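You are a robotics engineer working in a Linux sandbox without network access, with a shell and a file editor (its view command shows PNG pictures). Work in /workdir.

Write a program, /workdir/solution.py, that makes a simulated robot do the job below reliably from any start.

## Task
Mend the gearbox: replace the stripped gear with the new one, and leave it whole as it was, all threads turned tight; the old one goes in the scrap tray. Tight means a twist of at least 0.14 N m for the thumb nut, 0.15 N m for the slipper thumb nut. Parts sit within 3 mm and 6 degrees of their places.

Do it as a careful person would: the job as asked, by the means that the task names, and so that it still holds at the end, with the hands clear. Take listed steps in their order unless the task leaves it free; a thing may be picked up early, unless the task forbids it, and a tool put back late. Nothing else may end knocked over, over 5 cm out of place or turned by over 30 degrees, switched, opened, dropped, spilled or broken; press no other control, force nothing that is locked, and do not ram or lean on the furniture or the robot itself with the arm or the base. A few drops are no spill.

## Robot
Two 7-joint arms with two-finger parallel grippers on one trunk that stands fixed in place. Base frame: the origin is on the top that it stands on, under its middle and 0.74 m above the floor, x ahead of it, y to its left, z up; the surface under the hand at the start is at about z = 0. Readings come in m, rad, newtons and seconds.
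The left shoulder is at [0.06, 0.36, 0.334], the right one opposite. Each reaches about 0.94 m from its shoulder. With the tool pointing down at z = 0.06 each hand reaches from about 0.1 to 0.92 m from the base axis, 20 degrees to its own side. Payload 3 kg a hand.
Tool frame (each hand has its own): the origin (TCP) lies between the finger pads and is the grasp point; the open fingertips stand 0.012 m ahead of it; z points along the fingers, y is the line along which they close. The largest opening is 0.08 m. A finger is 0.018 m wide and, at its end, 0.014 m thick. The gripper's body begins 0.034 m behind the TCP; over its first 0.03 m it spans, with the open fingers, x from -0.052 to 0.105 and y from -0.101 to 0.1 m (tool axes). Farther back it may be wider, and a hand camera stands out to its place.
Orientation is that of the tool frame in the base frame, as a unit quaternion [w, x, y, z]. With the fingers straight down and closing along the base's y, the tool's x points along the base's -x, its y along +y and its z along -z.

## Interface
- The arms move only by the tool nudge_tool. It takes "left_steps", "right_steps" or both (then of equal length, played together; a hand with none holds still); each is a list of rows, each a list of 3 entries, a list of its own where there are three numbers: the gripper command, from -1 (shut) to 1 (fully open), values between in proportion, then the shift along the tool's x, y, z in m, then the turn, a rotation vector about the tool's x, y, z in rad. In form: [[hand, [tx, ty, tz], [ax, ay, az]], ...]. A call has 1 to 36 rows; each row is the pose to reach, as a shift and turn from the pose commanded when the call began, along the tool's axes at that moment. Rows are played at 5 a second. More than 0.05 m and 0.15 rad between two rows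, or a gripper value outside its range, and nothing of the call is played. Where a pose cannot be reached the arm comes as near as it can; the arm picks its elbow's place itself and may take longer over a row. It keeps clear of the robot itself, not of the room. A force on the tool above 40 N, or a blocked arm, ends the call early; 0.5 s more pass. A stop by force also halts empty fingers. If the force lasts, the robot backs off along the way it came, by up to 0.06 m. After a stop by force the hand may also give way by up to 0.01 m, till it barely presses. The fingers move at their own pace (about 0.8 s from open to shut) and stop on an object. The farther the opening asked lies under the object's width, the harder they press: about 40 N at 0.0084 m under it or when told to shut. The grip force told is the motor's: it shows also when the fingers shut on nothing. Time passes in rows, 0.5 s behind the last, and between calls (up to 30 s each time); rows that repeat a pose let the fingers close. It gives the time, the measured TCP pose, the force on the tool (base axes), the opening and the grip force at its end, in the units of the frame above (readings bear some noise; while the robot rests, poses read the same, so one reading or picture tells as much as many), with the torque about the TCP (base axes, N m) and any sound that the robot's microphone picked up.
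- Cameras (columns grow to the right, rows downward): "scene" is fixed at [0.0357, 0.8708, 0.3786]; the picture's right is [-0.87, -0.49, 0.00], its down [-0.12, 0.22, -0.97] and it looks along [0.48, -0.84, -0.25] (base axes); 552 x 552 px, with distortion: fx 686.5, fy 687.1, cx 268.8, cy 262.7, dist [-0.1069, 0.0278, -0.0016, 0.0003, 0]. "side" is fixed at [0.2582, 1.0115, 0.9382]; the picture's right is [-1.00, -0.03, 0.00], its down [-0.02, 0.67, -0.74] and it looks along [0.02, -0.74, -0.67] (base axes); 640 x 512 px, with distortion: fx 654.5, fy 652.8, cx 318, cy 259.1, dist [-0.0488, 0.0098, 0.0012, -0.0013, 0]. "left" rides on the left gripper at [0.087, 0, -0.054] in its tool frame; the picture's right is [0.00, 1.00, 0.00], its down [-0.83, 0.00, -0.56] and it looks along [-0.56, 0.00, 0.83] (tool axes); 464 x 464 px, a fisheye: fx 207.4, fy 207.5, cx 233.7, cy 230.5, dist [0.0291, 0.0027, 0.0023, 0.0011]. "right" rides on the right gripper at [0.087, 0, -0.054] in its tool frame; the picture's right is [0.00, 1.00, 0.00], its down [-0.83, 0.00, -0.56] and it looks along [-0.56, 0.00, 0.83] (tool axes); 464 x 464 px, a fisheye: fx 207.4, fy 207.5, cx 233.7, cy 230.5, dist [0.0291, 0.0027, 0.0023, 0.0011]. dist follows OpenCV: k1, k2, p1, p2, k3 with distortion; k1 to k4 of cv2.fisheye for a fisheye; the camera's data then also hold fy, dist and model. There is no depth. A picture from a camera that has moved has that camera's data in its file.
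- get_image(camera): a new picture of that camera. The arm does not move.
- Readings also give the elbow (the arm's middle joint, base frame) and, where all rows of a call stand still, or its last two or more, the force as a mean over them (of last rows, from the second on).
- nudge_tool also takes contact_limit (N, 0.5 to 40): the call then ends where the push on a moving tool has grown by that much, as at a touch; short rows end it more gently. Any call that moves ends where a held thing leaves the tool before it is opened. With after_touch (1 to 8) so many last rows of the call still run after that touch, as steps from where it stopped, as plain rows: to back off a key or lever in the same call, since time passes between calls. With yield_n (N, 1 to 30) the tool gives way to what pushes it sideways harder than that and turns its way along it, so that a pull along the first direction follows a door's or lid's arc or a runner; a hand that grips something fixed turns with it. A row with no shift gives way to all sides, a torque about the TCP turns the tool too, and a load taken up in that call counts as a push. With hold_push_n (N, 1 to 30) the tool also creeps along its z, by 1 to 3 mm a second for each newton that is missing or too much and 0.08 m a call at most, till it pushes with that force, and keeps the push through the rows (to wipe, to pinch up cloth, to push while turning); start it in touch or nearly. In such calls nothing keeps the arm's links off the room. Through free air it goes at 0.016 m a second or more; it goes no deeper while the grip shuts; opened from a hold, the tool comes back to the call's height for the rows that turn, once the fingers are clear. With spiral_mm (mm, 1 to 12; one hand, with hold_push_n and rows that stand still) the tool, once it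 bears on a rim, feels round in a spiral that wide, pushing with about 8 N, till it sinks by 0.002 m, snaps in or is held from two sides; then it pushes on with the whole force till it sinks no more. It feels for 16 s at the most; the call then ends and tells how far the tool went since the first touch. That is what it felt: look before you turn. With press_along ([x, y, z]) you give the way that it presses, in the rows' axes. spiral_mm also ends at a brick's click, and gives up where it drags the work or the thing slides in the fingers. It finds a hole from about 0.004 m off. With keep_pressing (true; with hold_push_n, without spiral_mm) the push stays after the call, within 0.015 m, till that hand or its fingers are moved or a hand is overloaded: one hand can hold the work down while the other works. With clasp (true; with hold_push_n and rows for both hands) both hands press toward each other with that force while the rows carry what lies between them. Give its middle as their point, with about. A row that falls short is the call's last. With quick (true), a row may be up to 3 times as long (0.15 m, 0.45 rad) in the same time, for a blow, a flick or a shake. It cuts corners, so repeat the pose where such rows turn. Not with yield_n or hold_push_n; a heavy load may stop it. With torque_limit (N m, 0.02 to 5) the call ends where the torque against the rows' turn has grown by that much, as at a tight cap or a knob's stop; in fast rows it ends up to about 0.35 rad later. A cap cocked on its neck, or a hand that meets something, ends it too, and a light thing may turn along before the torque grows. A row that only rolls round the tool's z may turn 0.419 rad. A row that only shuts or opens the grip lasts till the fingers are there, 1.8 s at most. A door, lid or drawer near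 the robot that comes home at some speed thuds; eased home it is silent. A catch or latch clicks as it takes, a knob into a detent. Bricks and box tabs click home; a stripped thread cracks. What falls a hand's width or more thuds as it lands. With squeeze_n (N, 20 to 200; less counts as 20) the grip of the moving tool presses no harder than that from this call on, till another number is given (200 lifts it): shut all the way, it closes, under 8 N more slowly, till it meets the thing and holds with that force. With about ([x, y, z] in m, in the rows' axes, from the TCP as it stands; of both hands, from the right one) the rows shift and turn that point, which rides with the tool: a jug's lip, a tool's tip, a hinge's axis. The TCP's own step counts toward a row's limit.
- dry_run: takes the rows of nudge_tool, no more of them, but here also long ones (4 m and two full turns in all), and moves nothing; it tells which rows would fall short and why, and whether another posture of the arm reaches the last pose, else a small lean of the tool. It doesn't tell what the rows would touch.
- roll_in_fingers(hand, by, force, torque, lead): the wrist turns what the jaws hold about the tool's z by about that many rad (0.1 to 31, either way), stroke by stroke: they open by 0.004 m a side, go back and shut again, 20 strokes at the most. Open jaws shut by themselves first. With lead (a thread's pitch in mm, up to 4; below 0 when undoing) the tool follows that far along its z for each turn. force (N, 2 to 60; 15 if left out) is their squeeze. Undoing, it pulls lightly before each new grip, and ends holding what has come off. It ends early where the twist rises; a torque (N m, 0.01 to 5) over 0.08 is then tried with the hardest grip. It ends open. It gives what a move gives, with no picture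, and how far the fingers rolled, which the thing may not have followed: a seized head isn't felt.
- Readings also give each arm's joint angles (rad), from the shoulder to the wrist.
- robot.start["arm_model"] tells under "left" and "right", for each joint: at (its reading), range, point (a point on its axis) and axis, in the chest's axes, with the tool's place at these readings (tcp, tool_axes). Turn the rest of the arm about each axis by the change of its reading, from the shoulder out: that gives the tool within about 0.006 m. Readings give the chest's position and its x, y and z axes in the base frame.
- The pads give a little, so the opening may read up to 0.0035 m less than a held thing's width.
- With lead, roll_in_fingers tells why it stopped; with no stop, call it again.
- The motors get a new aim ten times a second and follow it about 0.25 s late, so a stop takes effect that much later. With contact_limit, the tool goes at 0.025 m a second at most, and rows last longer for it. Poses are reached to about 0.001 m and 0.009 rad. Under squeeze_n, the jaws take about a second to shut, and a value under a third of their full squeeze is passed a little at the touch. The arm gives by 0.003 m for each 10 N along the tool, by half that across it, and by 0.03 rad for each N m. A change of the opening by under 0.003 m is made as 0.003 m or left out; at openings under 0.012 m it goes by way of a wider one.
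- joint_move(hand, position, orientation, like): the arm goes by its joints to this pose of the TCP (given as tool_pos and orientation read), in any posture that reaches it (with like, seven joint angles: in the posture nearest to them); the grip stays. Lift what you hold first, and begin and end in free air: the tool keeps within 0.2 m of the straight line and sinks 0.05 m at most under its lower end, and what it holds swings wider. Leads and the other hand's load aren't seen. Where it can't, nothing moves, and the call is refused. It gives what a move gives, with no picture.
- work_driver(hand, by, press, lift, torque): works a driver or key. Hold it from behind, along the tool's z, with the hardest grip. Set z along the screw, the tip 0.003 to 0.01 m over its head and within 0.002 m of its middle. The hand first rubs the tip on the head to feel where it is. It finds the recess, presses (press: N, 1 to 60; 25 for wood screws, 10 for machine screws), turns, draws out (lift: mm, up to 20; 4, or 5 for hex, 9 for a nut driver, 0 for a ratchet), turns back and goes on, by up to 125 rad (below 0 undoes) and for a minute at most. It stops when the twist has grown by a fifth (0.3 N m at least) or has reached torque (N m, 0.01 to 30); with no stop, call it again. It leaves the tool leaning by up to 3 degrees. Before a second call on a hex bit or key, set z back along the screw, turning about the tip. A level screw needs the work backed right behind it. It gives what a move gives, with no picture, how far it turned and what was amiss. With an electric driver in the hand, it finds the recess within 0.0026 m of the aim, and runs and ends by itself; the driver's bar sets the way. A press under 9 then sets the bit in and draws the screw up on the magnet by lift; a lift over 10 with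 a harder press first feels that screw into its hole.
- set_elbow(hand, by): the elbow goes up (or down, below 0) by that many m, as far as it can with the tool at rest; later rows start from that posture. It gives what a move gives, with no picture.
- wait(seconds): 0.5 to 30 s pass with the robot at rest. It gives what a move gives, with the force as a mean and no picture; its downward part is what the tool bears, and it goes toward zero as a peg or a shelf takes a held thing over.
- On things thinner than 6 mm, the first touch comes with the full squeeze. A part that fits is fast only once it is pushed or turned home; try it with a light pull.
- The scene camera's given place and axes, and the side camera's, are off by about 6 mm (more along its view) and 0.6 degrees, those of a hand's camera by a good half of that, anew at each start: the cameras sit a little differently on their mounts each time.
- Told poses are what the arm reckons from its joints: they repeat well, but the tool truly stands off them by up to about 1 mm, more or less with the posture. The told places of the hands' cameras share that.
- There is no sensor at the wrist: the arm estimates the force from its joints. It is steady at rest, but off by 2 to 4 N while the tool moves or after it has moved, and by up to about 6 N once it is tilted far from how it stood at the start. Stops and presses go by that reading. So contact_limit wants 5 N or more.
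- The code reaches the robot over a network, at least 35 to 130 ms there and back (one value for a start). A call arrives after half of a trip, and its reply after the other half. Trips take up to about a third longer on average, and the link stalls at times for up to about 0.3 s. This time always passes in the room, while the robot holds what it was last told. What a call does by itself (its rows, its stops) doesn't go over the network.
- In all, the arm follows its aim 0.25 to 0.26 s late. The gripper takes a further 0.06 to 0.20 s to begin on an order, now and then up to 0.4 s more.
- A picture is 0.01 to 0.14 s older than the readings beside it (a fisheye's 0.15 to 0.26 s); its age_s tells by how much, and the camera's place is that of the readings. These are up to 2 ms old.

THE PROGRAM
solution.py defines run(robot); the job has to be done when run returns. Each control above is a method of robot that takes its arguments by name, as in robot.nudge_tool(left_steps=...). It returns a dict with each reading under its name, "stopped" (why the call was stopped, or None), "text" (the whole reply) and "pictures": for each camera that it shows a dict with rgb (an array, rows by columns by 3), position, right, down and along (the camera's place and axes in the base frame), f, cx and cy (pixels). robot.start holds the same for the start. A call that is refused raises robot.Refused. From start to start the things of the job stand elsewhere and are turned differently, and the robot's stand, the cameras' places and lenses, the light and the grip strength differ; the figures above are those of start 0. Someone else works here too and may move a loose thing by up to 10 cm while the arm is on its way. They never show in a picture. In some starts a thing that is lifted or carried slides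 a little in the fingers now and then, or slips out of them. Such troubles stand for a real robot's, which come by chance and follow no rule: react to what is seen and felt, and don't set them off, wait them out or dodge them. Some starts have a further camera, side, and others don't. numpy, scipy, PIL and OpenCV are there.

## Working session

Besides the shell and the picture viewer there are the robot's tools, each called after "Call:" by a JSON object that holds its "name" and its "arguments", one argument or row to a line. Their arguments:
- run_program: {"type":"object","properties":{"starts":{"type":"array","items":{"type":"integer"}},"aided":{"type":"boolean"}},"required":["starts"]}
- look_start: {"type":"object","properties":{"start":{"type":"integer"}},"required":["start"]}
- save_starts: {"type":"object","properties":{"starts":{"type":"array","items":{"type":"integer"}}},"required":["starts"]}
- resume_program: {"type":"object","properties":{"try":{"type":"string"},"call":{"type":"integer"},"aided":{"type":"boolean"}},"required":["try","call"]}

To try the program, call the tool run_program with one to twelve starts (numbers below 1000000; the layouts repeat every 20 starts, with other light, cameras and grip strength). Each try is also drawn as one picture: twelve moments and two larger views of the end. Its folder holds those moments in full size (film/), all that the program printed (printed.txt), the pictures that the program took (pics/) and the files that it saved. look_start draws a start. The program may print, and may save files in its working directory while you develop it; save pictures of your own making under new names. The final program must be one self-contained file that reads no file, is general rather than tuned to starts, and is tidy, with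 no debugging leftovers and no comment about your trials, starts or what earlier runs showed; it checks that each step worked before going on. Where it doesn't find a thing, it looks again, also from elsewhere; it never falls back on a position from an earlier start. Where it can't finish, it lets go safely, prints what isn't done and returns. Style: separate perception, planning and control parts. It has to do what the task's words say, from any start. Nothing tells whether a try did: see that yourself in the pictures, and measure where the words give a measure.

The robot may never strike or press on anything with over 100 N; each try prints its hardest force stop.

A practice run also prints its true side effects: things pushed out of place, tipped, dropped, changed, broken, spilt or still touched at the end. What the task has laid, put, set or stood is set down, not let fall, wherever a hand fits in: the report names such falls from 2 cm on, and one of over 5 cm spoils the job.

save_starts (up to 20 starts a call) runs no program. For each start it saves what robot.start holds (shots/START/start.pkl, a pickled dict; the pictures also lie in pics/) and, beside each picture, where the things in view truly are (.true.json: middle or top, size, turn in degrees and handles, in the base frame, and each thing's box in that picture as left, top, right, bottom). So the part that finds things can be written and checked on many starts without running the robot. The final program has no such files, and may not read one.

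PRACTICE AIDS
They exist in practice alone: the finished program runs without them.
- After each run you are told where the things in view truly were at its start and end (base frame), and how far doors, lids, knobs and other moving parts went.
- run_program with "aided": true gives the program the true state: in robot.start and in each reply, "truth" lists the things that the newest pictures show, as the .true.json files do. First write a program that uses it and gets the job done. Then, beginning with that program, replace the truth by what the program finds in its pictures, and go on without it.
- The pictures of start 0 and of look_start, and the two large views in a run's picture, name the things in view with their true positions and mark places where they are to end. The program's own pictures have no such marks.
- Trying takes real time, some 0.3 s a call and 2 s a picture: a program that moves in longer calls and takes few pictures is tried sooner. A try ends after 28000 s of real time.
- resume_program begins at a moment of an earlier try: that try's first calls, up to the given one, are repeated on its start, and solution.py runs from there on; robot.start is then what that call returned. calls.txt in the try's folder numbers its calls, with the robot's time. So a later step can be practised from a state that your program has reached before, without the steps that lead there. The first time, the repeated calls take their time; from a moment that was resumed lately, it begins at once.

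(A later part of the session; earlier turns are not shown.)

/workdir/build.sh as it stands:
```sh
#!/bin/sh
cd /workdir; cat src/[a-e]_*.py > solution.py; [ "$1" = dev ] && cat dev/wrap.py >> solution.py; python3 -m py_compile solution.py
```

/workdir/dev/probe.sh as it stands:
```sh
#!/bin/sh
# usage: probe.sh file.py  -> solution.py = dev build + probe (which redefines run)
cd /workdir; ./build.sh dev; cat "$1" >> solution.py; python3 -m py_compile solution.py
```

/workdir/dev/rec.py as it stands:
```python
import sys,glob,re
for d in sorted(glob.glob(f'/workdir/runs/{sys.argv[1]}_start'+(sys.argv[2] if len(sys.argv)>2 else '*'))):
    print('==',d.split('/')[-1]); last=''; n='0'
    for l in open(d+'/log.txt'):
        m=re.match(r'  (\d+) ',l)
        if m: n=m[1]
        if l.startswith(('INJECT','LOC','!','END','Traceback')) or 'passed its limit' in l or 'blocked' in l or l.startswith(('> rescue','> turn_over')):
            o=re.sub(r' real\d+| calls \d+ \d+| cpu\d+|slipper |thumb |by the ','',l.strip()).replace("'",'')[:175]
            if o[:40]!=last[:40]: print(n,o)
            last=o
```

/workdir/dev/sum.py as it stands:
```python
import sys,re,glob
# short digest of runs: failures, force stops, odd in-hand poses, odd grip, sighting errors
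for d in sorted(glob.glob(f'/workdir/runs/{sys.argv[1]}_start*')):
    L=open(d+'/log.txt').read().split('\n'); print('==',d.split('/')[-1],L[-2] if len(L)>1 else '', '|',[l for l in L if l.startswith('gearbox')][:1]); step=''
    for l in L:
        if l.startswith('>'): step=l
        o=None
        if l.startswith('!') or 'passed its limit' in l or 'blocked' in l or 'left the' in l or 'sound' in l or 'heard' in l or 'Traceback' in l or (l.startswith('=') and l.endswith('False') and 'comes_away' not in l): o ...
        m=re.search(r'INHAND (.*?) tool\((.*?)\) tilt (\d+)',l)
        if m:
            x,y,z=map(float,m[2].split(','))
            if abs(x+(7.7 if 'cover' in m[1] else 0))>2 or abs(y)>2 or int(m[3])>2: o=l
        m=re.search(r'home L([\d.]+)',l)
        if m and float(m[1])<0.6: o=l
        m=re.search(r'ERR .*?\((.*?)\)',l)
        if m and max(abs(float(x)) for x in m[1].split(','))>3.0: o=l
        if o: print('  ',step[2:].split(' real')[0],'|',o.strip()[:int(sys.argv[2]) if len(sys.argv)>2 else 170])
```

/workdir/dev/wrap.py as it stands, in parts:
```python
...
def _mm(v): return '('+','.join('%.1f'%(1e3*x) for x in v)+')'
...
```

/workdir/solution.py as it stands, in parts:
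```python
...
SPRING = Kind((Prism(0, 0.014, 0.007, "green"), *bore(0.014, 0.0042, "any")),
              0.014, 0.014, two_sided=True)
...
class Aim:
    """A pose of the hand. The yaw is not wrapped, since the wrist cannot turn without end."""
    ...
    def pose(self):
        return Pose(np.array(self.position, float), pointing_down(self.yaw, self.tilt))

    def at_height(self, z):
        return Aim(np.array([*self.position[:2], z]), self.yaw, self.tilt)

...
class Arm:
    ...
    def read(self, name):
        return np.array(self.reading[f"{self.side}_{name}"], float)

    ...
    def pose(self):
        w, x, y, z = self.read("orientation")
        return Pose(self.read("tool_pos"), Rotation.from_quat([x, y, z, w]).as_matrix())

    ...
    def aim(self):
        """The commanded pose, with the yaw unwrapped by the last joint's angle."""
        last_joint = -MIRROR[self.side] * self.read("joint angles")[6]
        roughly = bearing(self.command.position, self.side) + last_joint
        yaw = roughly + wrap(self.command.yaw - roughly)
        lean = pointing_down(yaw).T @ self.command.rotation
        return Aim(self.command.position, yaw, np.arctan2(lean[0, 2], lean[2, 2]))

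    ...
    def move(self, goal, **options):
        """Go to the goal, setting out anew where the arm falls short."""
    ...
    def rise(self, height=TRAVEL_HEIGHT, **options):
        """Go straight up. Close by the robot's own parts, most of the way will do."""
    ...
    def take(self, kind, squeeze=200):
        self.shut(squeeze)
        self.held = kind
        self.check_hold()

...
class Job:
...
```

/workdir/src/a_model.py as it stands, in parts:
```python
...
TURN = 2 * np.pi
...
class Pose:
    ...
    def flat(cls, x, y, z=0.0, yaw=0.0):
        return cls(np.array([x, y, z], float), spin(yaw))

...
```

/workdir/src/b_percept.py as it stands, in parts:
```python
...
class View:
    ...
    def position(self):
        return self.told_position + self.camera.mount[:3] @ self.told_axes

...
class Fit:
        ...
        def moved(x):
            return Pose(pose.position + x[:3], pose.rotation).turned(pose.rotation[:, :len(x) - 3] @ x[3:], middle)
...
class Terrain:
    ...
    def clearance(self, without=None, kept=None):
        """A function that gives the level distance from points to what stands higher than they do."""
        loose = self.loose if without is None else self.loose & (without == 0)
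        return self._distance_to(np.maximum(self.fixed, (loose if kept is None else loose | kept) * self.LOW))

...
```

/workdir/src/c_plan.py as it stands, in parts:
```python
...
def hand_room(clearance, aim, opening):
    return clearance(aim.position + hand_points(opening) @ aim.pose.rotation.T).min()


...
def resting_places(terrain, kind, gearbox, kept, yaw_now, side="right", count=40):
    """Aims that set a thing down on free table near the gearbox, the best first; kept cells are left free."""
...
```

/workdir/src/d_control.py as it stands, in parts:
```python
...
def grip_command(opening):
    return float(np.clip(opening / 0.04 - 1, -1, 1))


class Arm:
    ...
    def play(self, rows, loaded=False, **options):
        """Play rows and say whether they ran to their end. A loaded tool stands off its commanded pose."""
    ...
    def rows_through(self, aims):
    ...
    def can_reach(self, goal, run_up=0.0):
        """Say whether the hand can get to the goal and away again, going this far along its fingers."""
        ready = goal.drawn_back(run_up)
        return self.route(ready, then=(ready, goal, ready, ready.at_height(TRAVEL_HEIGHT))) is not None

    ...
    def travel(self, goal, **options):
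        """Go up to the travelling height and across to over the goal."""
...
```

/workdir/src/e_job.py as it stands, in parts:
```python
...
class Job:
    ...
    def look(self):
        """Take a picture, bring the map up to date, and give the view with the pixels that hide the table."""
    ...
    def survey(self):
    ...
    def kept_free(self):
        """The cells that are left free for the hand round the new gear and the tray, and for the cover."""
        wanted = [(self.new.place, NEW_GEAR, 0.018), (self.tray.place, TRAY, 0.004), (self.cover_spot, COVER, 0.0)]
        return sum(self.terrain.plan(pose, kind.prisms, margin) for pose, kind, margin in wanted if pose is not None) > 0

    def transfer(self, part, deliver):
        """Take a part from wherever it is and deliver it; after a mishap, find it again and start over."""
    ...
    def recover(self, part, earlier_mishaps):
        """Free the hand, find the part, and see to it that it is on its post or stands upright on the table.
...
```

Call:
{"name": "run_program", "arguments": {
  "starts": [109,116,117,118],
  "aided": true
}}

```text
start 109: the program ran to its end; ended at 989 s after 496 calls; force stops 1, the hardest at 40 N; side effects: none; picture: runs/028_start109/film.png
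truly, at the start (base frame, m): differential gear middle [0.26, 0.194, 0.034], turned -90.0 degrees; new gear middle [0.204, 0.003, 0.009], turned 83.0 degrees; gear cover middle [0.26, 0.165, 0.037], turned -90.0 degrees; slipper spur gear middle [0.26, 0.131, 0.062], turned -90.0 degrees; pressure plate middle [0.26, 0.131, 0.071], turned -90.0 degrees; slipper spring middle [0.26, 0.131, 0.083], turned -90.0 degrees; thumb nut middle [0.26, 0.24, 0.055], turned -90.0 degrees; thumb nut middle [0.26, 0.09, 0.055], turned -90.0 degrees; slipper thumb nut middle [0.26, 0.131, 0.097], turned -90.0 degrees; scrap tray top [0.096, 0.164, 0.004], turned 64.0 degrees; gearbox leaflet middle [0.516, 0.19, 0.133], turned -86.0 degrees; orange t-shirt middle [0.551, 0.59, 0.039], its own corners (two of the hem, then the upper outer ends) [[0.631, 0.586, 0.006], [0.556, 0.567, 0.005], [0.534, 0.689, 0.005], [0.612, 0.517, 0.007]], the middle of its top edge [0.461, 0.643, 0.005], 17% lying open; laundry tub middle [0.56, 0.6, 0.045], turned -90.0 degrees
truly, at the end (base frame, m): differential gear middle [0.26, 0.194, 0.034], turned -90.0 degrees; new gear middle [0.26, 0.154, 0.031], turned 68.0 degrees; gear cover middle [0.26, 0.165, 0.037], turned -90.0 degrees; slipper spur gear middle [0.26, 0.131, 0.062], turned -90.0 degrees; pressure plate middle [0.26, 0.131, 0.071], turned -90.0 degrees; slipper spring middle [0.261, 0.13, 0.083], turned -122.0 degrees; thumb nut middle [0.26, 0.24, 0.055], turned 113.0 degrees; thumb nut middle [0.26, 0.09, 0.055], turned -125.0 degrees; slipper thumb nut middle [0.26, 0.131, 0.097], turned 96.0 degrees; stripped gear middle [0.096, 0.163, 0.013], turned -46.0 degrees; scrap tray top [0.096, 0.164, 0.004], turned 64.0 degrees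; scrap tray middle [0.096, 0.164, 0.011], turned 64.0 degrees; white lead middle [0.195, -0.194, 0.003]; gearbox leaflet middle [0.516, 0.19, 0.133], turned -86.0 degrees
The gearbox is mended and the stripped gear is in the scrap tray.

start 116: the program ran to its end; ended at 899 s after 463 calls; force stops 0; side effects: none; picture: runs/028_start116/film.png
truly, at the start (base frame, m): differential gear middle [0.31, 0.194, 0.034], turned -90.0 degrees; new gear middle [0.291, -0.144, 0.009], turned 9.0 degrees; gear cover middle [0.31, 0.165, 0.037], turned -90.0 degrees; slipper spur gear middle [0.31, 0.131, 0.062], turned -90.0 degrees; pressure plate middle [0.31, 0.131, 0.071], turned -90.0 degrees; slipper spring middle [0.31, 0.131, 0.083], turned -90.0 degrees; thumb nut middle [0.31, 0.24, 0.055], turned -90.0 degrees; thumb nut middle [0.31, 0.09, 0.055], turned -90.0 degrees; slipper thumb nut middle [0.31, 0.131, 0.097], turned -90.0 degrees; scrap tray top [0.303, -0.029, 0.004], turned 64.0 degrees; gearbox leaflet middle [0.539, 0.098, 0.133], turned -91.0 degrees; orange t-shirt middle [0.601, 0.59, 0.039], its own corners (two of the hem, then the upper outer ends) [[0.681, 0.586, 0.006], [0.606, 0.567, 0.005], [0.584, 0.689, 0.005], [0.662, 0.517, 0.007]], the middle of its top edge [0.511, 0.643, 0.005], 17% lying open; laundry tub middle [0.61, 0.6, 0.045], turned -90.0 degrees; red lead middle [0.425, -0.194, 0.003]
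truly, at the end (base frame, m): differential gear middle [0.31, 0.194, 0.034], turned -90.0 degrees; new gear middle [0.31, 0.154, 0.031], turned -79.0 degrees; gear cover middle [0.31, 0.165, 0.037], turned -90.0 degrees; slipper spur gear middle [0.31, 0.131, 0.062], turned -91.0 degrees; pressure plate middle [0.31, 0.131, 0.071], turned -99.0 degrees; slipper spring middle [0.31, 0.13, 0.083], turned -86.0 degrees; thumb nut middle [0.31, 0.24, 0.055], turned -26.0 degrees; thumb nut middle [0.31, 0.09, 0.055], turned -13.0 degrees; slipper thumb nut middle [0.31, 0.131, 0.097], turned 72.0 degrees; stripped gear middle [0.303, -0.028, 0.013], turned -46.0 degrees; scrap tray top [0.303, -0.029, 0.004], turned 64.0 degrees; scrap tray middle [0.303, -0.029, 0.011], turned 64.0 degrees; black lead middle [0.335, -0.194, 0.003]; white lead middle [0.245, -0.194, 0.003]; gearbox leaflet middle [0.539, 0.098, 0.133], turned -91.0 degrees; red lead middle [0.425, -0.194, 0.003]
The gearbox is mended and the stripped gear is in the scrap tray.

start 117: the program ran to its end; ended at 757 s after 530 calls; force stops 0; side effects: gb spring on the floor; picture: runs/028_start117/film.png
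truly, at the start (base frame, m): differential gear middle [0.31, 0.244, 0.034], turned -90.0 degrees; new gear middle [0.344, 0.017, 0.009], turned 169.0 degrees; gear cover middle [0.31, 0.215, 0.037], turned -90.0 degrees; slipper spur gear middle [0.31, 0.181, 0.062], turned -90.0 degrees; pressure plate middle [0.31, 0.181, 0.071], turned -90.0 degrees; slipper spring middle [0.31, 0.181, 0.083], turned -90.0 degrees; thumb nut middle [0.31, 0.29, 0.055], turned -90.0 degrees; thumb nut middle [0.31, 0.14, 0.055], turned -90.0 degrees; slipper thumb nut middle [0.31, 0.181, 0.097], turned -90.0 degrees; scrap tray top [0.18, 0.008, 0.004], turned 12.0 degrees; gearbox leaflet middle [0.524, 0.179, 0.133], turned -78.0 degrees; red lead middle [0.425, -0.144, 0.003]; orange t-shirt middle [0.601, 0.64, 0.039], its own corners (two of the hem, then the upper outer ends) [[0.681, 0.636, 0.006], [0.606, 0.617, 0.005], [0.584, 0.739, 0.005], [0.662, 0.567, 0.007]], the middle of its top edge [0.511, 0.693, 0.005], 17% lying open; laundry tub middle [0.61, 0.65, 0.045], turned -90.0 degrees
truly, at the end (base frame, m): differential gear middle [0.31, 0.244, 0.034], turned -90.0 degrees; new gear middle [0.344, 0.017, 0.009], turned 169.0 degrees; gear cover middle [0.31, 0.215, 0.037], turned -90.0 degrees; slipper spur gear middle [0.31, 0.181, 0.062], turned -90.0 degrees; pressure plate middle [0.31, 0.181, 0.071], turned -90.0 degrees; thumb nut middle [0.31, 0.29, 0.055], turned -90.0 degrees; thumb nut middle [0.31, 0.14, 0.055], turned -90.0 degrees; slipper thumb nut middle [0.281, 0.04, 0.007], turned -38.0 degrees; scrap tray top [0.18, 0.008, 0.004], turned 12.0 degrees; gearbox leaflet middle [0.524, 0.179, 0.133], turned -78.0 degrees; scrap tray middle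 [0.18, 0.008, 0.011], turned 12.0 degrees; black lead middle [0.335, -0.144, 0.003]; white lead middle [0.245, -0.144, 0.003]; red lead middle [0.425, -0.144, 0.003]
Stopped: the fingers do not hold the part.
Not done: take off the slipper spring; take off the pressure plate; take off the spur gear; take off the inner slipper plate; take off the thumb nut by the differential; take off the thumb nut by the slipper; take off the gear cover; put the stripped gear in the scrap tray; fit the new gear; fit the gear cover; fit the thumb nut by the slipper; fit the thumb nut by the differential; fit the inner slipper plate; fit the spur gear; fit the pressure plate; fit the slipper spring; fit the slipper thumb nut; check the result.

start 118: the program ran to its end; ended at 999 s after 537 calls; force stops 0; side effects: none; picture: runs/028_start118/film.png
truly, at the start (base frame, m): differential gear middle [0.31, 0.194, 0.034], turned -90.0 degrees; new gear middle [0.262, -0.001, 0.009], turned -75.0 degrees; gear cover middle [0.31, 0.165, 0.037], turned -90.0 degrees; inner slipper plate middle [0.31, 0.131, 0.053], turned -90.0 degrees; slipper spur gear middle [0.31, 0.131, 0.062], turned -90.0 degrees; pressure plate middle [0.31, 0.131, 0.071], turned -90.0 degrees; slipper spring middle [0.31, 0.131, 0.083], turned -90.0 degrees; thumb nut middle [0.31, 0.24, 0.055], turned -90.0 degrees; thumb nut middle [0.31, 0.09, 0.055], turned -90.0 degrees; slipper thumb nut middle [0.31, 0.131, 0.097], turned -90.0 degrees; scrap tray top [0.437, 0.024, 0.004], turned -69.0 degrees; gearbox leaflet middle [0.615, 0.211, 0.133], turned -89.0 degrees; scrap tray middle [0.437, 0.024, 0.011], turned -69.0 degrees; red lead middle [0.425, -0.194, 0.003];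 orange t-shirt middle [0.601, 0.59, 0.039], its own corners (two of the hem, then the upper outer ends) [[0.681, 0.586, 0.006], [0.606, 0.567, 0.005], [0.584, 0.689, 0.005], [0.662, 0.517, 0.007]], the middle of its top edge [0.511, 0.643, 0.005], 17% lying open; laundry tub middle [0.61, 0.6, 0.045], turned -90.0 degrees
truly, at the end (base frame, m): differential gear middle [0.31, 0.194, 0.034], turned -90.0 degrees; new gear middle [0.31, 0.154, 0.031], turned -30.0 degrees; gear cover middle [0.31, 0.165, 0.037], turned -90.0 degrees; inner slipper plate middle [0.31, 0.131, 0.053], turned 119.0 degrees; slipper spur gear middle [0.31, 0.131, 0.062], turned -91.0 degrees; pressure plate middle [0.31, 0.131, 0.071], turned -91.0 degrees; slipper spring middle [0.309, 0.132, 0.083], turned -90.0 degrees; thumb nut middle [0.31, 0.24, 0.055], turned 167.0 degrees; thumb nut middle [0.31, 0.09, 0.055], turned -67.0 degrees; slipper thumb nut middle [0.31, 0.131, 0.097], turned 120.0 degrees; stripped gear middle [0.437, 0.024, 0.013], turned -139.0 degrees; scrap tray top [0.437, 0.024, 0.004], turned -69.0 degrees; scrap tray middle [0.437, 0.024, 0.011], turned -69.0 degrees; gearbox leaflet middle [0.615, 0.211, 0.133], turned -89.0 degrees; red lead middle [0.425, -0.194, 0.003]; black lead middle [0.335, -0.194, 0.003]
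The gearbox is mended and the stripped gear is in the scrap tray.
```

```bash
cd /workdir; python3 dev/rec.py 028 | cut -c1-170 | head -60; python3 dev/sum.py 028 | cut -c1-220 | head -40;  awk '/> take_off slipper spring/,/> recover/' runs/028_start117/log.txt | cut -c1-200 | head -14
```

```text
== 028_start109
110 110 t185.7 r 4 (260.3,131.4,64.4) y90 F [1.2, -1.5, 1.3] Tz 0.3 op 56.0 g 0.0 c STOP row 4 : the force on the tool passed its limit at 40 N (the readings are from aft
110 !  take_off inner plate Blocked the right hand did not get to [0.26  0.131 0.064]
127 LOC inner plate at (260.3,131.2) -> ((260.0,131.1,53.5), 1) truth {((0.26, 0.131, 0.053), 0)}
496 END t988
== 028_start116
463 END t899
== 028_start117
69 !  set_aside spring Slipped the fingers do not hold the part
86 LOC spring at (219.3,100.3) -> None truth {((-0.177, 0.106, -0.733), 90)}
91 !  take_off spring Slipped the fingers do not hold the part
109 LOC spring at (310.8,180.9) -> None truth {((-0.177, 0.106, -0.733), 90)}
125 LOC spring at (260.0,140.0) -> None truth {((-0.177, 0.106, -0.733), 90)}
141 LOC spring at (420.0,140.0) -> None truth {((-0.177, 0.106, -0.733), 90)}
157 LOC spring at (260.0,360.0) -> None truth {((-0.177, 0.106, -0.733), 90)}
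161 LOC spring at (420.0,360.0) -> None truth {((-0.177, 0.106, -0.733), 90)}
177 LOC spring at (260.0,-80.0) -> None truth {((-0.177, 0.106, -0.733), 90)}
195 LOC spring at (420.0,-80.0) -> None truth {((-0.177, 0.106, -0.733), 90)}
200 !  take_off spring Slipped the fingers do not hold the part
218 LOC spring at (310.3,180.5) -> None truth {((-0.177, 0.106, -0.733), 90)}
234 LOC spring at (260.0,140.0) -> None truth {((-0.177, 0.106, -0.733), 90)}
250 LOC spring at (420.0,140.0) -> None truth {((-0.177, 0.106, -0.733), 90)}
266 LOC spring at (260.0,360.0) -> None truth {((-0.177, 0.106, -0.733), 90)}
270 LOC spring at (420.0,360.0) -> None truth {((-0.177, 0.106, -0.733), 90)}
286 LOC spring at (260.0,-80.0) -> None truth {((-0.177, 0.106, -0.733), 90)}
304 LOC spring at (420.0,-80.0) -> None truth {((-0.177, 0.106, -0.733), 90)}
309 !  take_off spring Slipped the fingers do not hold the part
327 LOC spring at (310.5,180.7) -> None truth {((-0.177, 0.106, -0.733), 90)}
343 LOC spring at (260.0,140.0) -> None truth {((-0.177, 0.106, -0.733), 90)}
359 LOC spring at (420.0,140.0) -> None truth {((-0.177, 0.106, -0.733), 90)}
375 LOC spring at (260.0,360.0) -> None truth {((-0.177, 0.106, -0.733), 90)}
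379 LOC spring at (420.0,360.0) -> None truth {((-0.177, 0.106, -0.733), 90)}
395 LOC spring at (260.0,-80.0) -> None truth {((-0.177, 0.106, -0.733), 90)}
413 LOC spring at (420.0,-80.0) -> None truth {((-0.177, 0.106, -0.733), 90)}
418 !  take_off spring Slipped the fingers do not hold the part
436 LOC spring at (310.0,180.9) -> None truth {((-0.177, 0.106, -0.733), 90)}
452 LOC spring at (260.0,140.0) -> None truth {((-0.177, 0.106, -0.733), 90)}
468 LOC spring at (420.0,140.0) -> None truth {((-0.177, 0.106, -0.733), 90)}
484 LOC spring at (260.0,360.0) -> None truth {((-0.177, 0.106, -0.733), 90)}
488 LOC spring at (420.0,360.0) -> None truth {((-0.177, 0.106, -0.733), 90)}
504 LOC spring at (260.0,-80.0) -> None truth {((-0.177, 0.106, -0.733), 90)}
522 LOC spring at (420.0,-80.0) -> None truth {((-0.177, 0.106, -0.733), 90)}
527 !  take_off spring Slipped the fingers do not hold the part
530 END t757
== 028_start118
537 END t999
== 028_start109 END t988 real1730 | ['gearbox (260.4,165.2,0.0) -0.07043241148314455 mount (-3.5,-1.5,1.7,8.3,-0.0,-0.2)']
   take_off inner slipper plate t178 | 110 t185.7 r 4 (260.3,131.4,64.4) y90 F [1.2, -1.5, 1.3] Tz 0.3 op 56.0 g 0.0 c STOP row 4 : the force on the tool passed its limit at 40 N (the readings are from after t
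   take_off inner slipper plate t178 | !  take_off inner slipper plate Blocked the right hand did not get to [0.26  0.131 0.064]
   set_down stripped gear t472 | sight (288.8,327.8,4.0) y-0.0 L0.28 A0.98 T0.97 S1.00 ERR slipper thumb nut (-1.2,-3.2,5.5) tilt 0 yaw -6.0
== 028_start116 END t899 real1597 | ['gearbox (310.3,165.0,0.0) 0.27667060763561363 mount (-2.1,4.2,-3.7,6.3,-3.8,-0.2)']
   fit slipper spring t780 | home L0.56 A1.00 S1.00
== 028_start117 END t757 real1295 | ['gearbox (310.1,214.8,0.0) 0.22679587230906575 mount (-1.1,-1.5,-4.0,5.0,-8.8,6.2)']
   set_aside slipper spring t120 | 69 t121.9 r 6 (219.6,100.1,134.7) y60 F [-0.1, 0.4, -0.4] Tz 0.2 op 0.0 g 39.3  STOP row 6 : the held thing left the tool {'heard': 'thud'}
   set_aside slipper spring t120 | !  set_aside slipper spring Slipped the fingers do not hold the part
   recover slipper spring t122 | 73 t125.4 r 6 (219.6,100.5,134.8) y-0 F [0.0, 1.0, -0.1] Tz 0.04 op 80.0 g 0.1 q  {'heard': 'thud, thud'}
   take_off slipper spring t134 | !  take_off slipper spring Slipped the fingers do not hold the part
   take_off slipper spring t281 | !  take_off slipper spring Slipped the fingers do not hold the part
   take_off slipper spring t424 | !  take_off slipper spring Slipped the fingers do not hold the part
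   take_off slipper spring t589 | !  take_off slipper spring Slipped the fingers do not hold the part
   take_off slipper spring t746 | !  take_off slipper spring Slipped the fingers do not hold the part
== 028_start118 END t999 real1768 | ['gearbox (310.0,165.7,0.0) 0.08711388597117017 mount (2.3,4.7,-5.1,-3.1,-6.9,7.8)']
   set_down stripped gear t393 | sight (369.6,307.2,4.0) y-0.0 L0.30 A1.00 T1.00 S1.00 ERR slipper thumb nut (-0.4,-2.8,5.5) tilt 0 yaw -5.0
   fit slipper spring t874 | home L0.43 A1.00 S1.00
> take_off slipper spring t111 real186
  61 t113.3 r 7 (310.3,181.3,134.6) y90 F [-1.0, -0.1, -0.5] Tz 0.13 op 29.7 g 0.0 q  
  62 t114.1 r 1 (310.4,180.6,111.0) y90 F [-0.1, 0.2, -0.5] Tz 0.02 op 29.7 g 0.2   
  63 t115.7 r 5 (310.2,180.9,91.0) y90 F [0.4, 0.9, -0.3] Tz 0.18 op 29.7 g 0.1 c  
  64 t116.8 r 1 (310.2,180.9,91.0) y90 F [0.5, 0.9, -0.2] Tz 0.18 op 12.7 g 50.4 s  
  65 t119.0 r 8 (310.2,180.6,120.7) y90 F [0.2, 0.4, 0.2] Tz -0.11 op 12.7 g 50.5 c  
  66 t119.8 r 1 (310.3,180.6,134.8) y90 F [-0.7, 1.2, -1.6] Tz 0.11 op 12.7 g 51.0   
> set_aside slipper spring t120 real201
  69 t121.9 r 6 (219.6,100.1,134.7) y60 F [-0.1, 0.4, -0.4] Tz 0.2 op 0.0 g 39.3  STOP row 6 : the held thing left the tool {'heard': 'thud'}
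!  set_aside slipper spring Slipped the fingers do not hold the part
> recover slipper spring t122 real204
> take_off slipper spring t134 real229
  88 t139.9 r 10 (310.9,180.1,134.8) y90 F [-0.8, 0.4, -0.8] Tz -0.03 op 29.5 g 0.1 q  
  89 t140.7 r 1 (310.3,180.5,111.8) y90 F [-0.2, -0.2, -0.3] Tz -0.04 op 29.5 g 0.0   
```

```bash
cd /workdir && grep -h "INHAND slipper spring" runs/0{19,21,22,24,25,28}_start*/log.txt | sed 's/^ *//' | cut -c1-100 | head -40; echo; grep -H "left the tool" runs/0{18,19,21,25,28}_start*/log.txt | cut -c1-190; echo; sed -n '/> take_off inner/,/> recover/p' runs/028_start109/log.txt | head -8 | cut -c1-330
```

```text
55 pic  INHAND slipper spring tool(-0.4,0.6,7.8) tilt 1 yaw -87.0
55 pic  INHAND slipper spring tool(0.2,0.1,9.1) tilt 0 yaw -150.0
61 pic  INHAND slipper spring tool(0.1,0.1,7.2) tilt 0 yaw -60.0
54 pic  INHAND slipper spring tool(-1.3,-0.6,7.2) tilt 1 yaw -60.0
69 pic  INHAND slipper spring tool(-0.2,0.0,7.2) tilt 0 yaw -91.0
476 pic  INHAND slipper spring tool(-2.3,-0.3,8.4) tilt 0 yaw -91.0
70 pic  INHAND slipper spring tool(0.9,0.2,8.5) tilt 0 yaw -90.0
419 pic  INHAND slipper spring tool(-0.6,0.5,8.3) tilt 0 yaw -90.0
69 pic  INHAND slipper spring tool(0.2,-0.4,8.2) tilt 1 yaw -121.0
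422 pic  INHAND slipper spring tool(-1.4,0.2,8.1) tilt 0 yaw -105.0
72 pic  INHAND slipper spring tool(0.0,0.4,7.7) tilt 0 yaw -88.0
440 pic  INHAND slipper spring tool(-0.4,-0.1,8.2) tilt 0 yaw -88.0
246 pic  INHAND gear cover tool(-6.9,0.9,8.4) tilt 0 yaw -105.0 INHAND slipper spring tool(-16.3,20.
253 pic  INHAND slipper spring tool(0.9,-0.1,7.5) tilt 1 yaw -91.0
113 pic  INHAND slipper spring tool(0.3,0.1,5.3) tilt 92 yaw -58.0
145 pic  INHAND slipper spring tool(0.3,0.4,5.3) tilt 90 yaw -62.0
177 pic  INHAND slipper spring tool(5.5,-0.1,3.2) tilt 45 yaw 20.0
209 pic  INHAND slipper spring tool(5.5,-0.7,5.4) tilt 46 yaw 109.0
243 pic  INHAND slipper spring tool(3.9,-0.1,5.1) tilt 47 yaw 140.0
279 pic  INHAND slipper spring tool(4.3,0.2,3.7) tilt 46 yaw 142.0
311 pic  INHAND slipper spring tool(4.0,-0.3,5.7) tilt 47 yaw 154.0
343 pic  INHAND slipper spring tool(2.4,-0.3,5.2) tilt 94 yaw 148.0
380 pic  INHAND slipper spring tool(5.6,0.0,5.2) tilt 37 yaw 131.0
413 pic  INHAND slipper spring tool(-0.6,-0.3,8.0) tilt 0 yaw 154.0
69 pic  INHAND slipper spring tool(0.6,0.1,8.2) tilt 0 yaw -90.0
99 pic  INHAND slipper spring tool(1.4,-0.7,6.9) tilt 2 yaw -88.0
132 pic  INHAND slipper spring tool(-1.2,0.5,8.0) tilt 0 yaw -58.0
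81 pic  INHAND slipper spring tool(-0.1,-0.5,7.6) tilt 1 yaw -90.0
70 pic  INHAND slipper spring tool(-0.6,-0.1,7.9) tilt 0 yaw -90.0
70 pic  INHAND slipper spring tool(-1.1,0.1,8.0) tilt 0 yaw -90.0
70 pic  INHAND slipper spring tool(0.0,-0.4,7.1) tilt 0 yaw -179.0
68 pic  INHAND slipper spring tool(0.5,-0.6,7.9) tilt 1 yaw -87.0
69 pic  INHAND slipper spring tool(-0.1,0.2,7.6) tilt 0 yaw -90.0

runs/019_start10/log.txt:  213 t419.3 r 4 (164.5,155.2,124.9) y46 F [0.1, 0.4, 0.1] Tz -0.23 op 0.0 g 30.6  STOP row 4 : the held thing left the tool 
runs/019_start10/log.txt:  337 t687.7 r 20 (272.7,97.3,135.0) y146 F [-0.1, 0.5, -0.4] Tz -0.05 op 0.0 g 30.3  STOP row 11 : the held thing left the tool {'heard': 'thud'}
runs/019_start9/log.txt:  94 t168.0 r 3 (340.5,300.7,52.9) y-0 F [-0.1, 1.5, -0.4] Tz -0.08 op 0.0 g 32.2  STOP row 3 : the held thing left the tool {'heard': 'thud'}
runs/021_start12/log.txt:  109 t177.6 r 15 (310.1,130.3,113.5) y90 F [0.1, 1.2, 0.2] Tz 0.05 op 0.0 g 33.7 c STOP row 13 : the held thing left the tool 
runs/025_start109/log.txt:  69 t129.5 r 10 (170.5,69.5,135.1) y30 F [-0.1, 0.0, 1.0] Tz 0.12 op 0.0 g 32.8  STOP row 9 : the held thing left the tool {'heard': 'thud'}
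runs/028_start117/log.txt:  69 t121.9 r 6 (219.6,100.1,134.7) y60 F [-0.1, 0.4, -0.4] Tz 0.2 op 0.0 g 39.3  STOP row 6 : the held thing left the tool {'heard': 'thud'}

> take_off inner slipper plate t178 real296
  106 t180.4 r 4 (270.8,119.8,136.1) y90 F [-0.9, -1.3, -0.1] Tz 0.18 op 56.0 g 0.1 q  
  107 t182.0 r 1 (268.7,120.5,134.1) y90 F [0.2, -2.4, 1.7] Tz 0.2 op 56.0 g 0.0 q  
  108 t182.8 r 1 (260.3,131.3,135.0) y90 F [-1.3, -3.6, -0.1] Tz 0.21 op 56.0 g 0.1 q  
  109 t183.9 r 2 (260.3,131.8,80.7) y90 F [0.1, -1.1, 2.8] Tz 0.26 op 56.0 g 0.1   
  110 t185.7 r 4 (260.3,131.4,64.4) y90 F [1.2, -1.5, 1.3] Tz 0.3 op 56.0 g 0.0 c STOP row 4 : the force on the tool passed its limit at 40 N (the readings are from after the stop) 
!  take_off inner slipper plate Blocked the right hand did not get to [0.26  0.131 0.064]
> recover inner slipper plate t186 real304
```

```bash
cd /workdir && ls runs/028_start117/film; for d in runs/0{18,19,21,25,28}_start*; do [ -f $d/log.txt ] && echo $d $(grep -c "left the tool" $d/log.txt) $(tail -1 $d/log.txt); done
```

```text
00_0s.png
01_24s.png
02_59s.png
03_83s.png
04_111s.png
05_142s.png
06_208s.png
07_283s.png
08_365s.png
09_473s.png
10_640s.png
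11_757s.png
runs/018_start0 0 END t1480 real2808
runs/018_start1 0 END t405 real798
runs/018_start2 0 END t483 real975
runs/018_start5 0 END t1439 real2863
runs/019_start10 2 END t798 real1416
runs/019_start6 0 END t183 real342
runs/019_start8 0 END t524 real967
runs/019_start9 1 END t277 real495
runs/021_start12 1 END t1019 real1789
runs/021_start13 0 END t898 real1670
runs/021_start6 0 END t899 real1663
runs/021_start8 0 END t914 real1697
runs/025_start109 1 END t813 real2615
runs/025_start110 0 END t966 real1673
runs/025_start114 0 END t1000 real1709
runs/025_start115 0 END t1044 real1765
runs/028_start109 0 END t988 real1730
runs/028_start116 0 END t899 real1597
runs/028_start117 1 END t757 real1295
runs/028_start118 0 END t999 real1768
```

```bash
cd /workdir && cat > dev/p6.py <<'EOF'

SQ=200
def run(robot):
    job=Job(robot); arm=job.arm
    def where(n):
        for _ in range(n):
            r=robot.get_image(camera='right'); t=[t for t in r.get('truth') or [] if t['name']=='slipper spring']
            print('  ',r.get('time'),t and (t[0]['centre'],t[0]['tilt'],t[0]['yaw']))
    try:
        arm.take(SPRING,SQ); print('grip',arm.read('grasp_force'),arm.opening)
        arm.move(arm.aim.at_height(0.098+0.015+0.008), step=0.004, contact_limit=15); arm.rise()
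        arm.move(Aim(np.array([0.22,0.10,0.135]),np.radians(60)),settle=2); print('arrived',arm.reading['time']); where(1)
    except Slipped:
        print('slipped',arm.reading['time'],arm.reading['stopped'][:60],arm.pose.position); where(8)
EOF
./build.sh && cat dev/p6.py >> solution.py
```

```text
(no output)
```

Call:
{"name": "resume_program", "arguments": {
  "try": "028_start117",
  "call": 63,
  "aided": true
}}

```text
start 117: the program ran to its end; ended at 122 s after 5 calls; force stops 0; side effects: gb spring is still touched; picture: runs/029_start117/film.png
truly, at the start (base frame, m): differential gear middle [0.31, 0.244, 0.034], turned -90.0 degrees; new gear middle [0.344, 0.017, 0.009], turned 169.0 degrees; gear cover middle [0.31, 0.215, 0.037], turned -90.0 degrees; slipper spur gear middle [0.31, 0.181, 0.062], turned -90.0 degrees; pressure plate middle [0.31, 0.181, 0.071], turned -90.0 degrees; slipper spring middle [0.31, 0.181, 0.083], turned -90.0 degrees; thumb nut middle [0.31, 0.29, 0.055], turned -90.0 degrees; thumb nut middle [0.31, 0.14, 0.055], turned -90.0 degrees; slipper thumb nut middle [0.31, 0.181, 0.097], turned -90.0 degrees; scrap tray top [0.18, 0.008, 0.004], turned 12.0 degrees; gearbox leaflet middle [0.524, 0.179, 0.133], turned -78.0 degrees; red lead middle [0.425, -0.144, 0.003]; orange t-shirt middle [0.601, 0.64, 0.039], its own corners (two of the hem, then the upper outer ends) [[0.681, 0.636, 0.006], [0.606, 0.617, 0.005], [0.584, 0.739, 0.005], [0.662, 0.567, 0.007]], the middle of its top edge [0.511, 0.693, 0.005], 17% lying open; laundry tub middle [0.61, 0.65, 0.045], turned -90.0 degrees
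truly, at the end (base frame, m): differential gear middle [0.31, 0.244, 0.034], turned -90.0 degrees; new gear middle [0.344, 0.017, 0.009], turned 169.0 degrees; gear cover middle [0.31, 0.215, 0.037], turned -90.0 degrees; slipper spur gear middle [0.31, 0.181, 0.062], turned -90.0 degrees; pressure plate middle [0.31, 0.181, 0.071], turned -90.0 degrees; slipper spring middle [0.22, 0.1, 0.128], turned -136.0 degrees; thumb nut middle [0.31, 0.29, 0.055], turned -90.0 degrees; thumb nut middle [0.31, 0.14, 0.055], turned -90.0 degrees; slipper thumb nut middle [0.281, 0.04, 0.007], turned -38.0 degrees; scrap tray top [0.18, 0.008, 0.004], turned 12.0 degrees; scrap tray middle [0.18, 0.008, 0.011], turned 12.0 degrees; white lead middle [0.245, -0.144, 0.003]; black lead middle [0.335, -0.144, 0.003]; gearbox leaflet middle [0.524, 0.179, 0.133], turned -78.0 degrees; white plug middle [0.223, -0.218, 0.006], turned -137.0 degrees; red lead middle [0.425, -0.144, 0.003]
grip 50.3 0.0127
arrived 121.6
   None ([0.22, 0.1, 0.128], 1, -136.0)
```

```bash
cd /workdir && cat > dev/p7.py <<'EOF'

def _run3(robot):
    J=Job(robot); arm=J.arm; J.survey(); rng=np.random.default_rng(int(abs(robot.start['left_tool_pos'][0])*1e4))
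    for p in J.stack[:2]: J.transfer(p,J.set_aside)
    conds=[(0.05,0.03),(0.05,0.012),(0.08,0.03),(0.135,0.012),(0.08,0.012),(0.135,0.03)]
    for rep in range(18):
        z,step=conds[rep%6]; part=J.stack[1] if rep<12 else J.stack[0]
        def drop(part):
            cl=J.terrain.clearance()
            for aim in resting_places(J.terrain,part.kind,J.gearbox,J.kept_free(),arm.aim.yaw):
                for a in rng.permutation(8)*TURN/8:
                    d=np.array([np.cos(a),np.sin(a),0]); L=[Aim(aim.at_height(z).position+d*step*k,aim.yaw+0.1*k) for k in range(-3,4)]
                    if min(hand_room(cl,x,0.04) for x in L)>0.01 and all(arm.can_reach(x) for x in (L[0],L[-1])): break
                else: continue
                break
            arm.travel(L[0]); arm.move(L[0]); rows=arm.rows_through(L[1:])
            for r in rows[2:]: r[0]=grip_command(0.04)
            arm.held=None; arm.play(rows); arm.rise(); robot.wait(seconds=1.5); J.look()
            t=[t for t in _ST['truth'] if t['name']==part.name]
            print('DROP',part.name[8:],z,step,'at',_mm(L[4].position[:2]),'dir',round(np.degrees(a)),t and ('d%.0f'%(1e3*np.linalg.norm(t[0]['centre'][:2]-L[4].position[:2])),t[0]['tilt']))
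            if t and t[0]['tilt']<5 and t[0]['centre'][2]<0.009: J.moved(part,Pose.flat(*t[0]['centre'][:2]))
            else: J.recover(part,1)
        J.transfer(part,drop)
def _run(robot):
    try: _run3(robot)
    except Failure as e: print('stopped',e)
EOF
dev/probe.sh dev/p7.py
```

```text
(no output)
```

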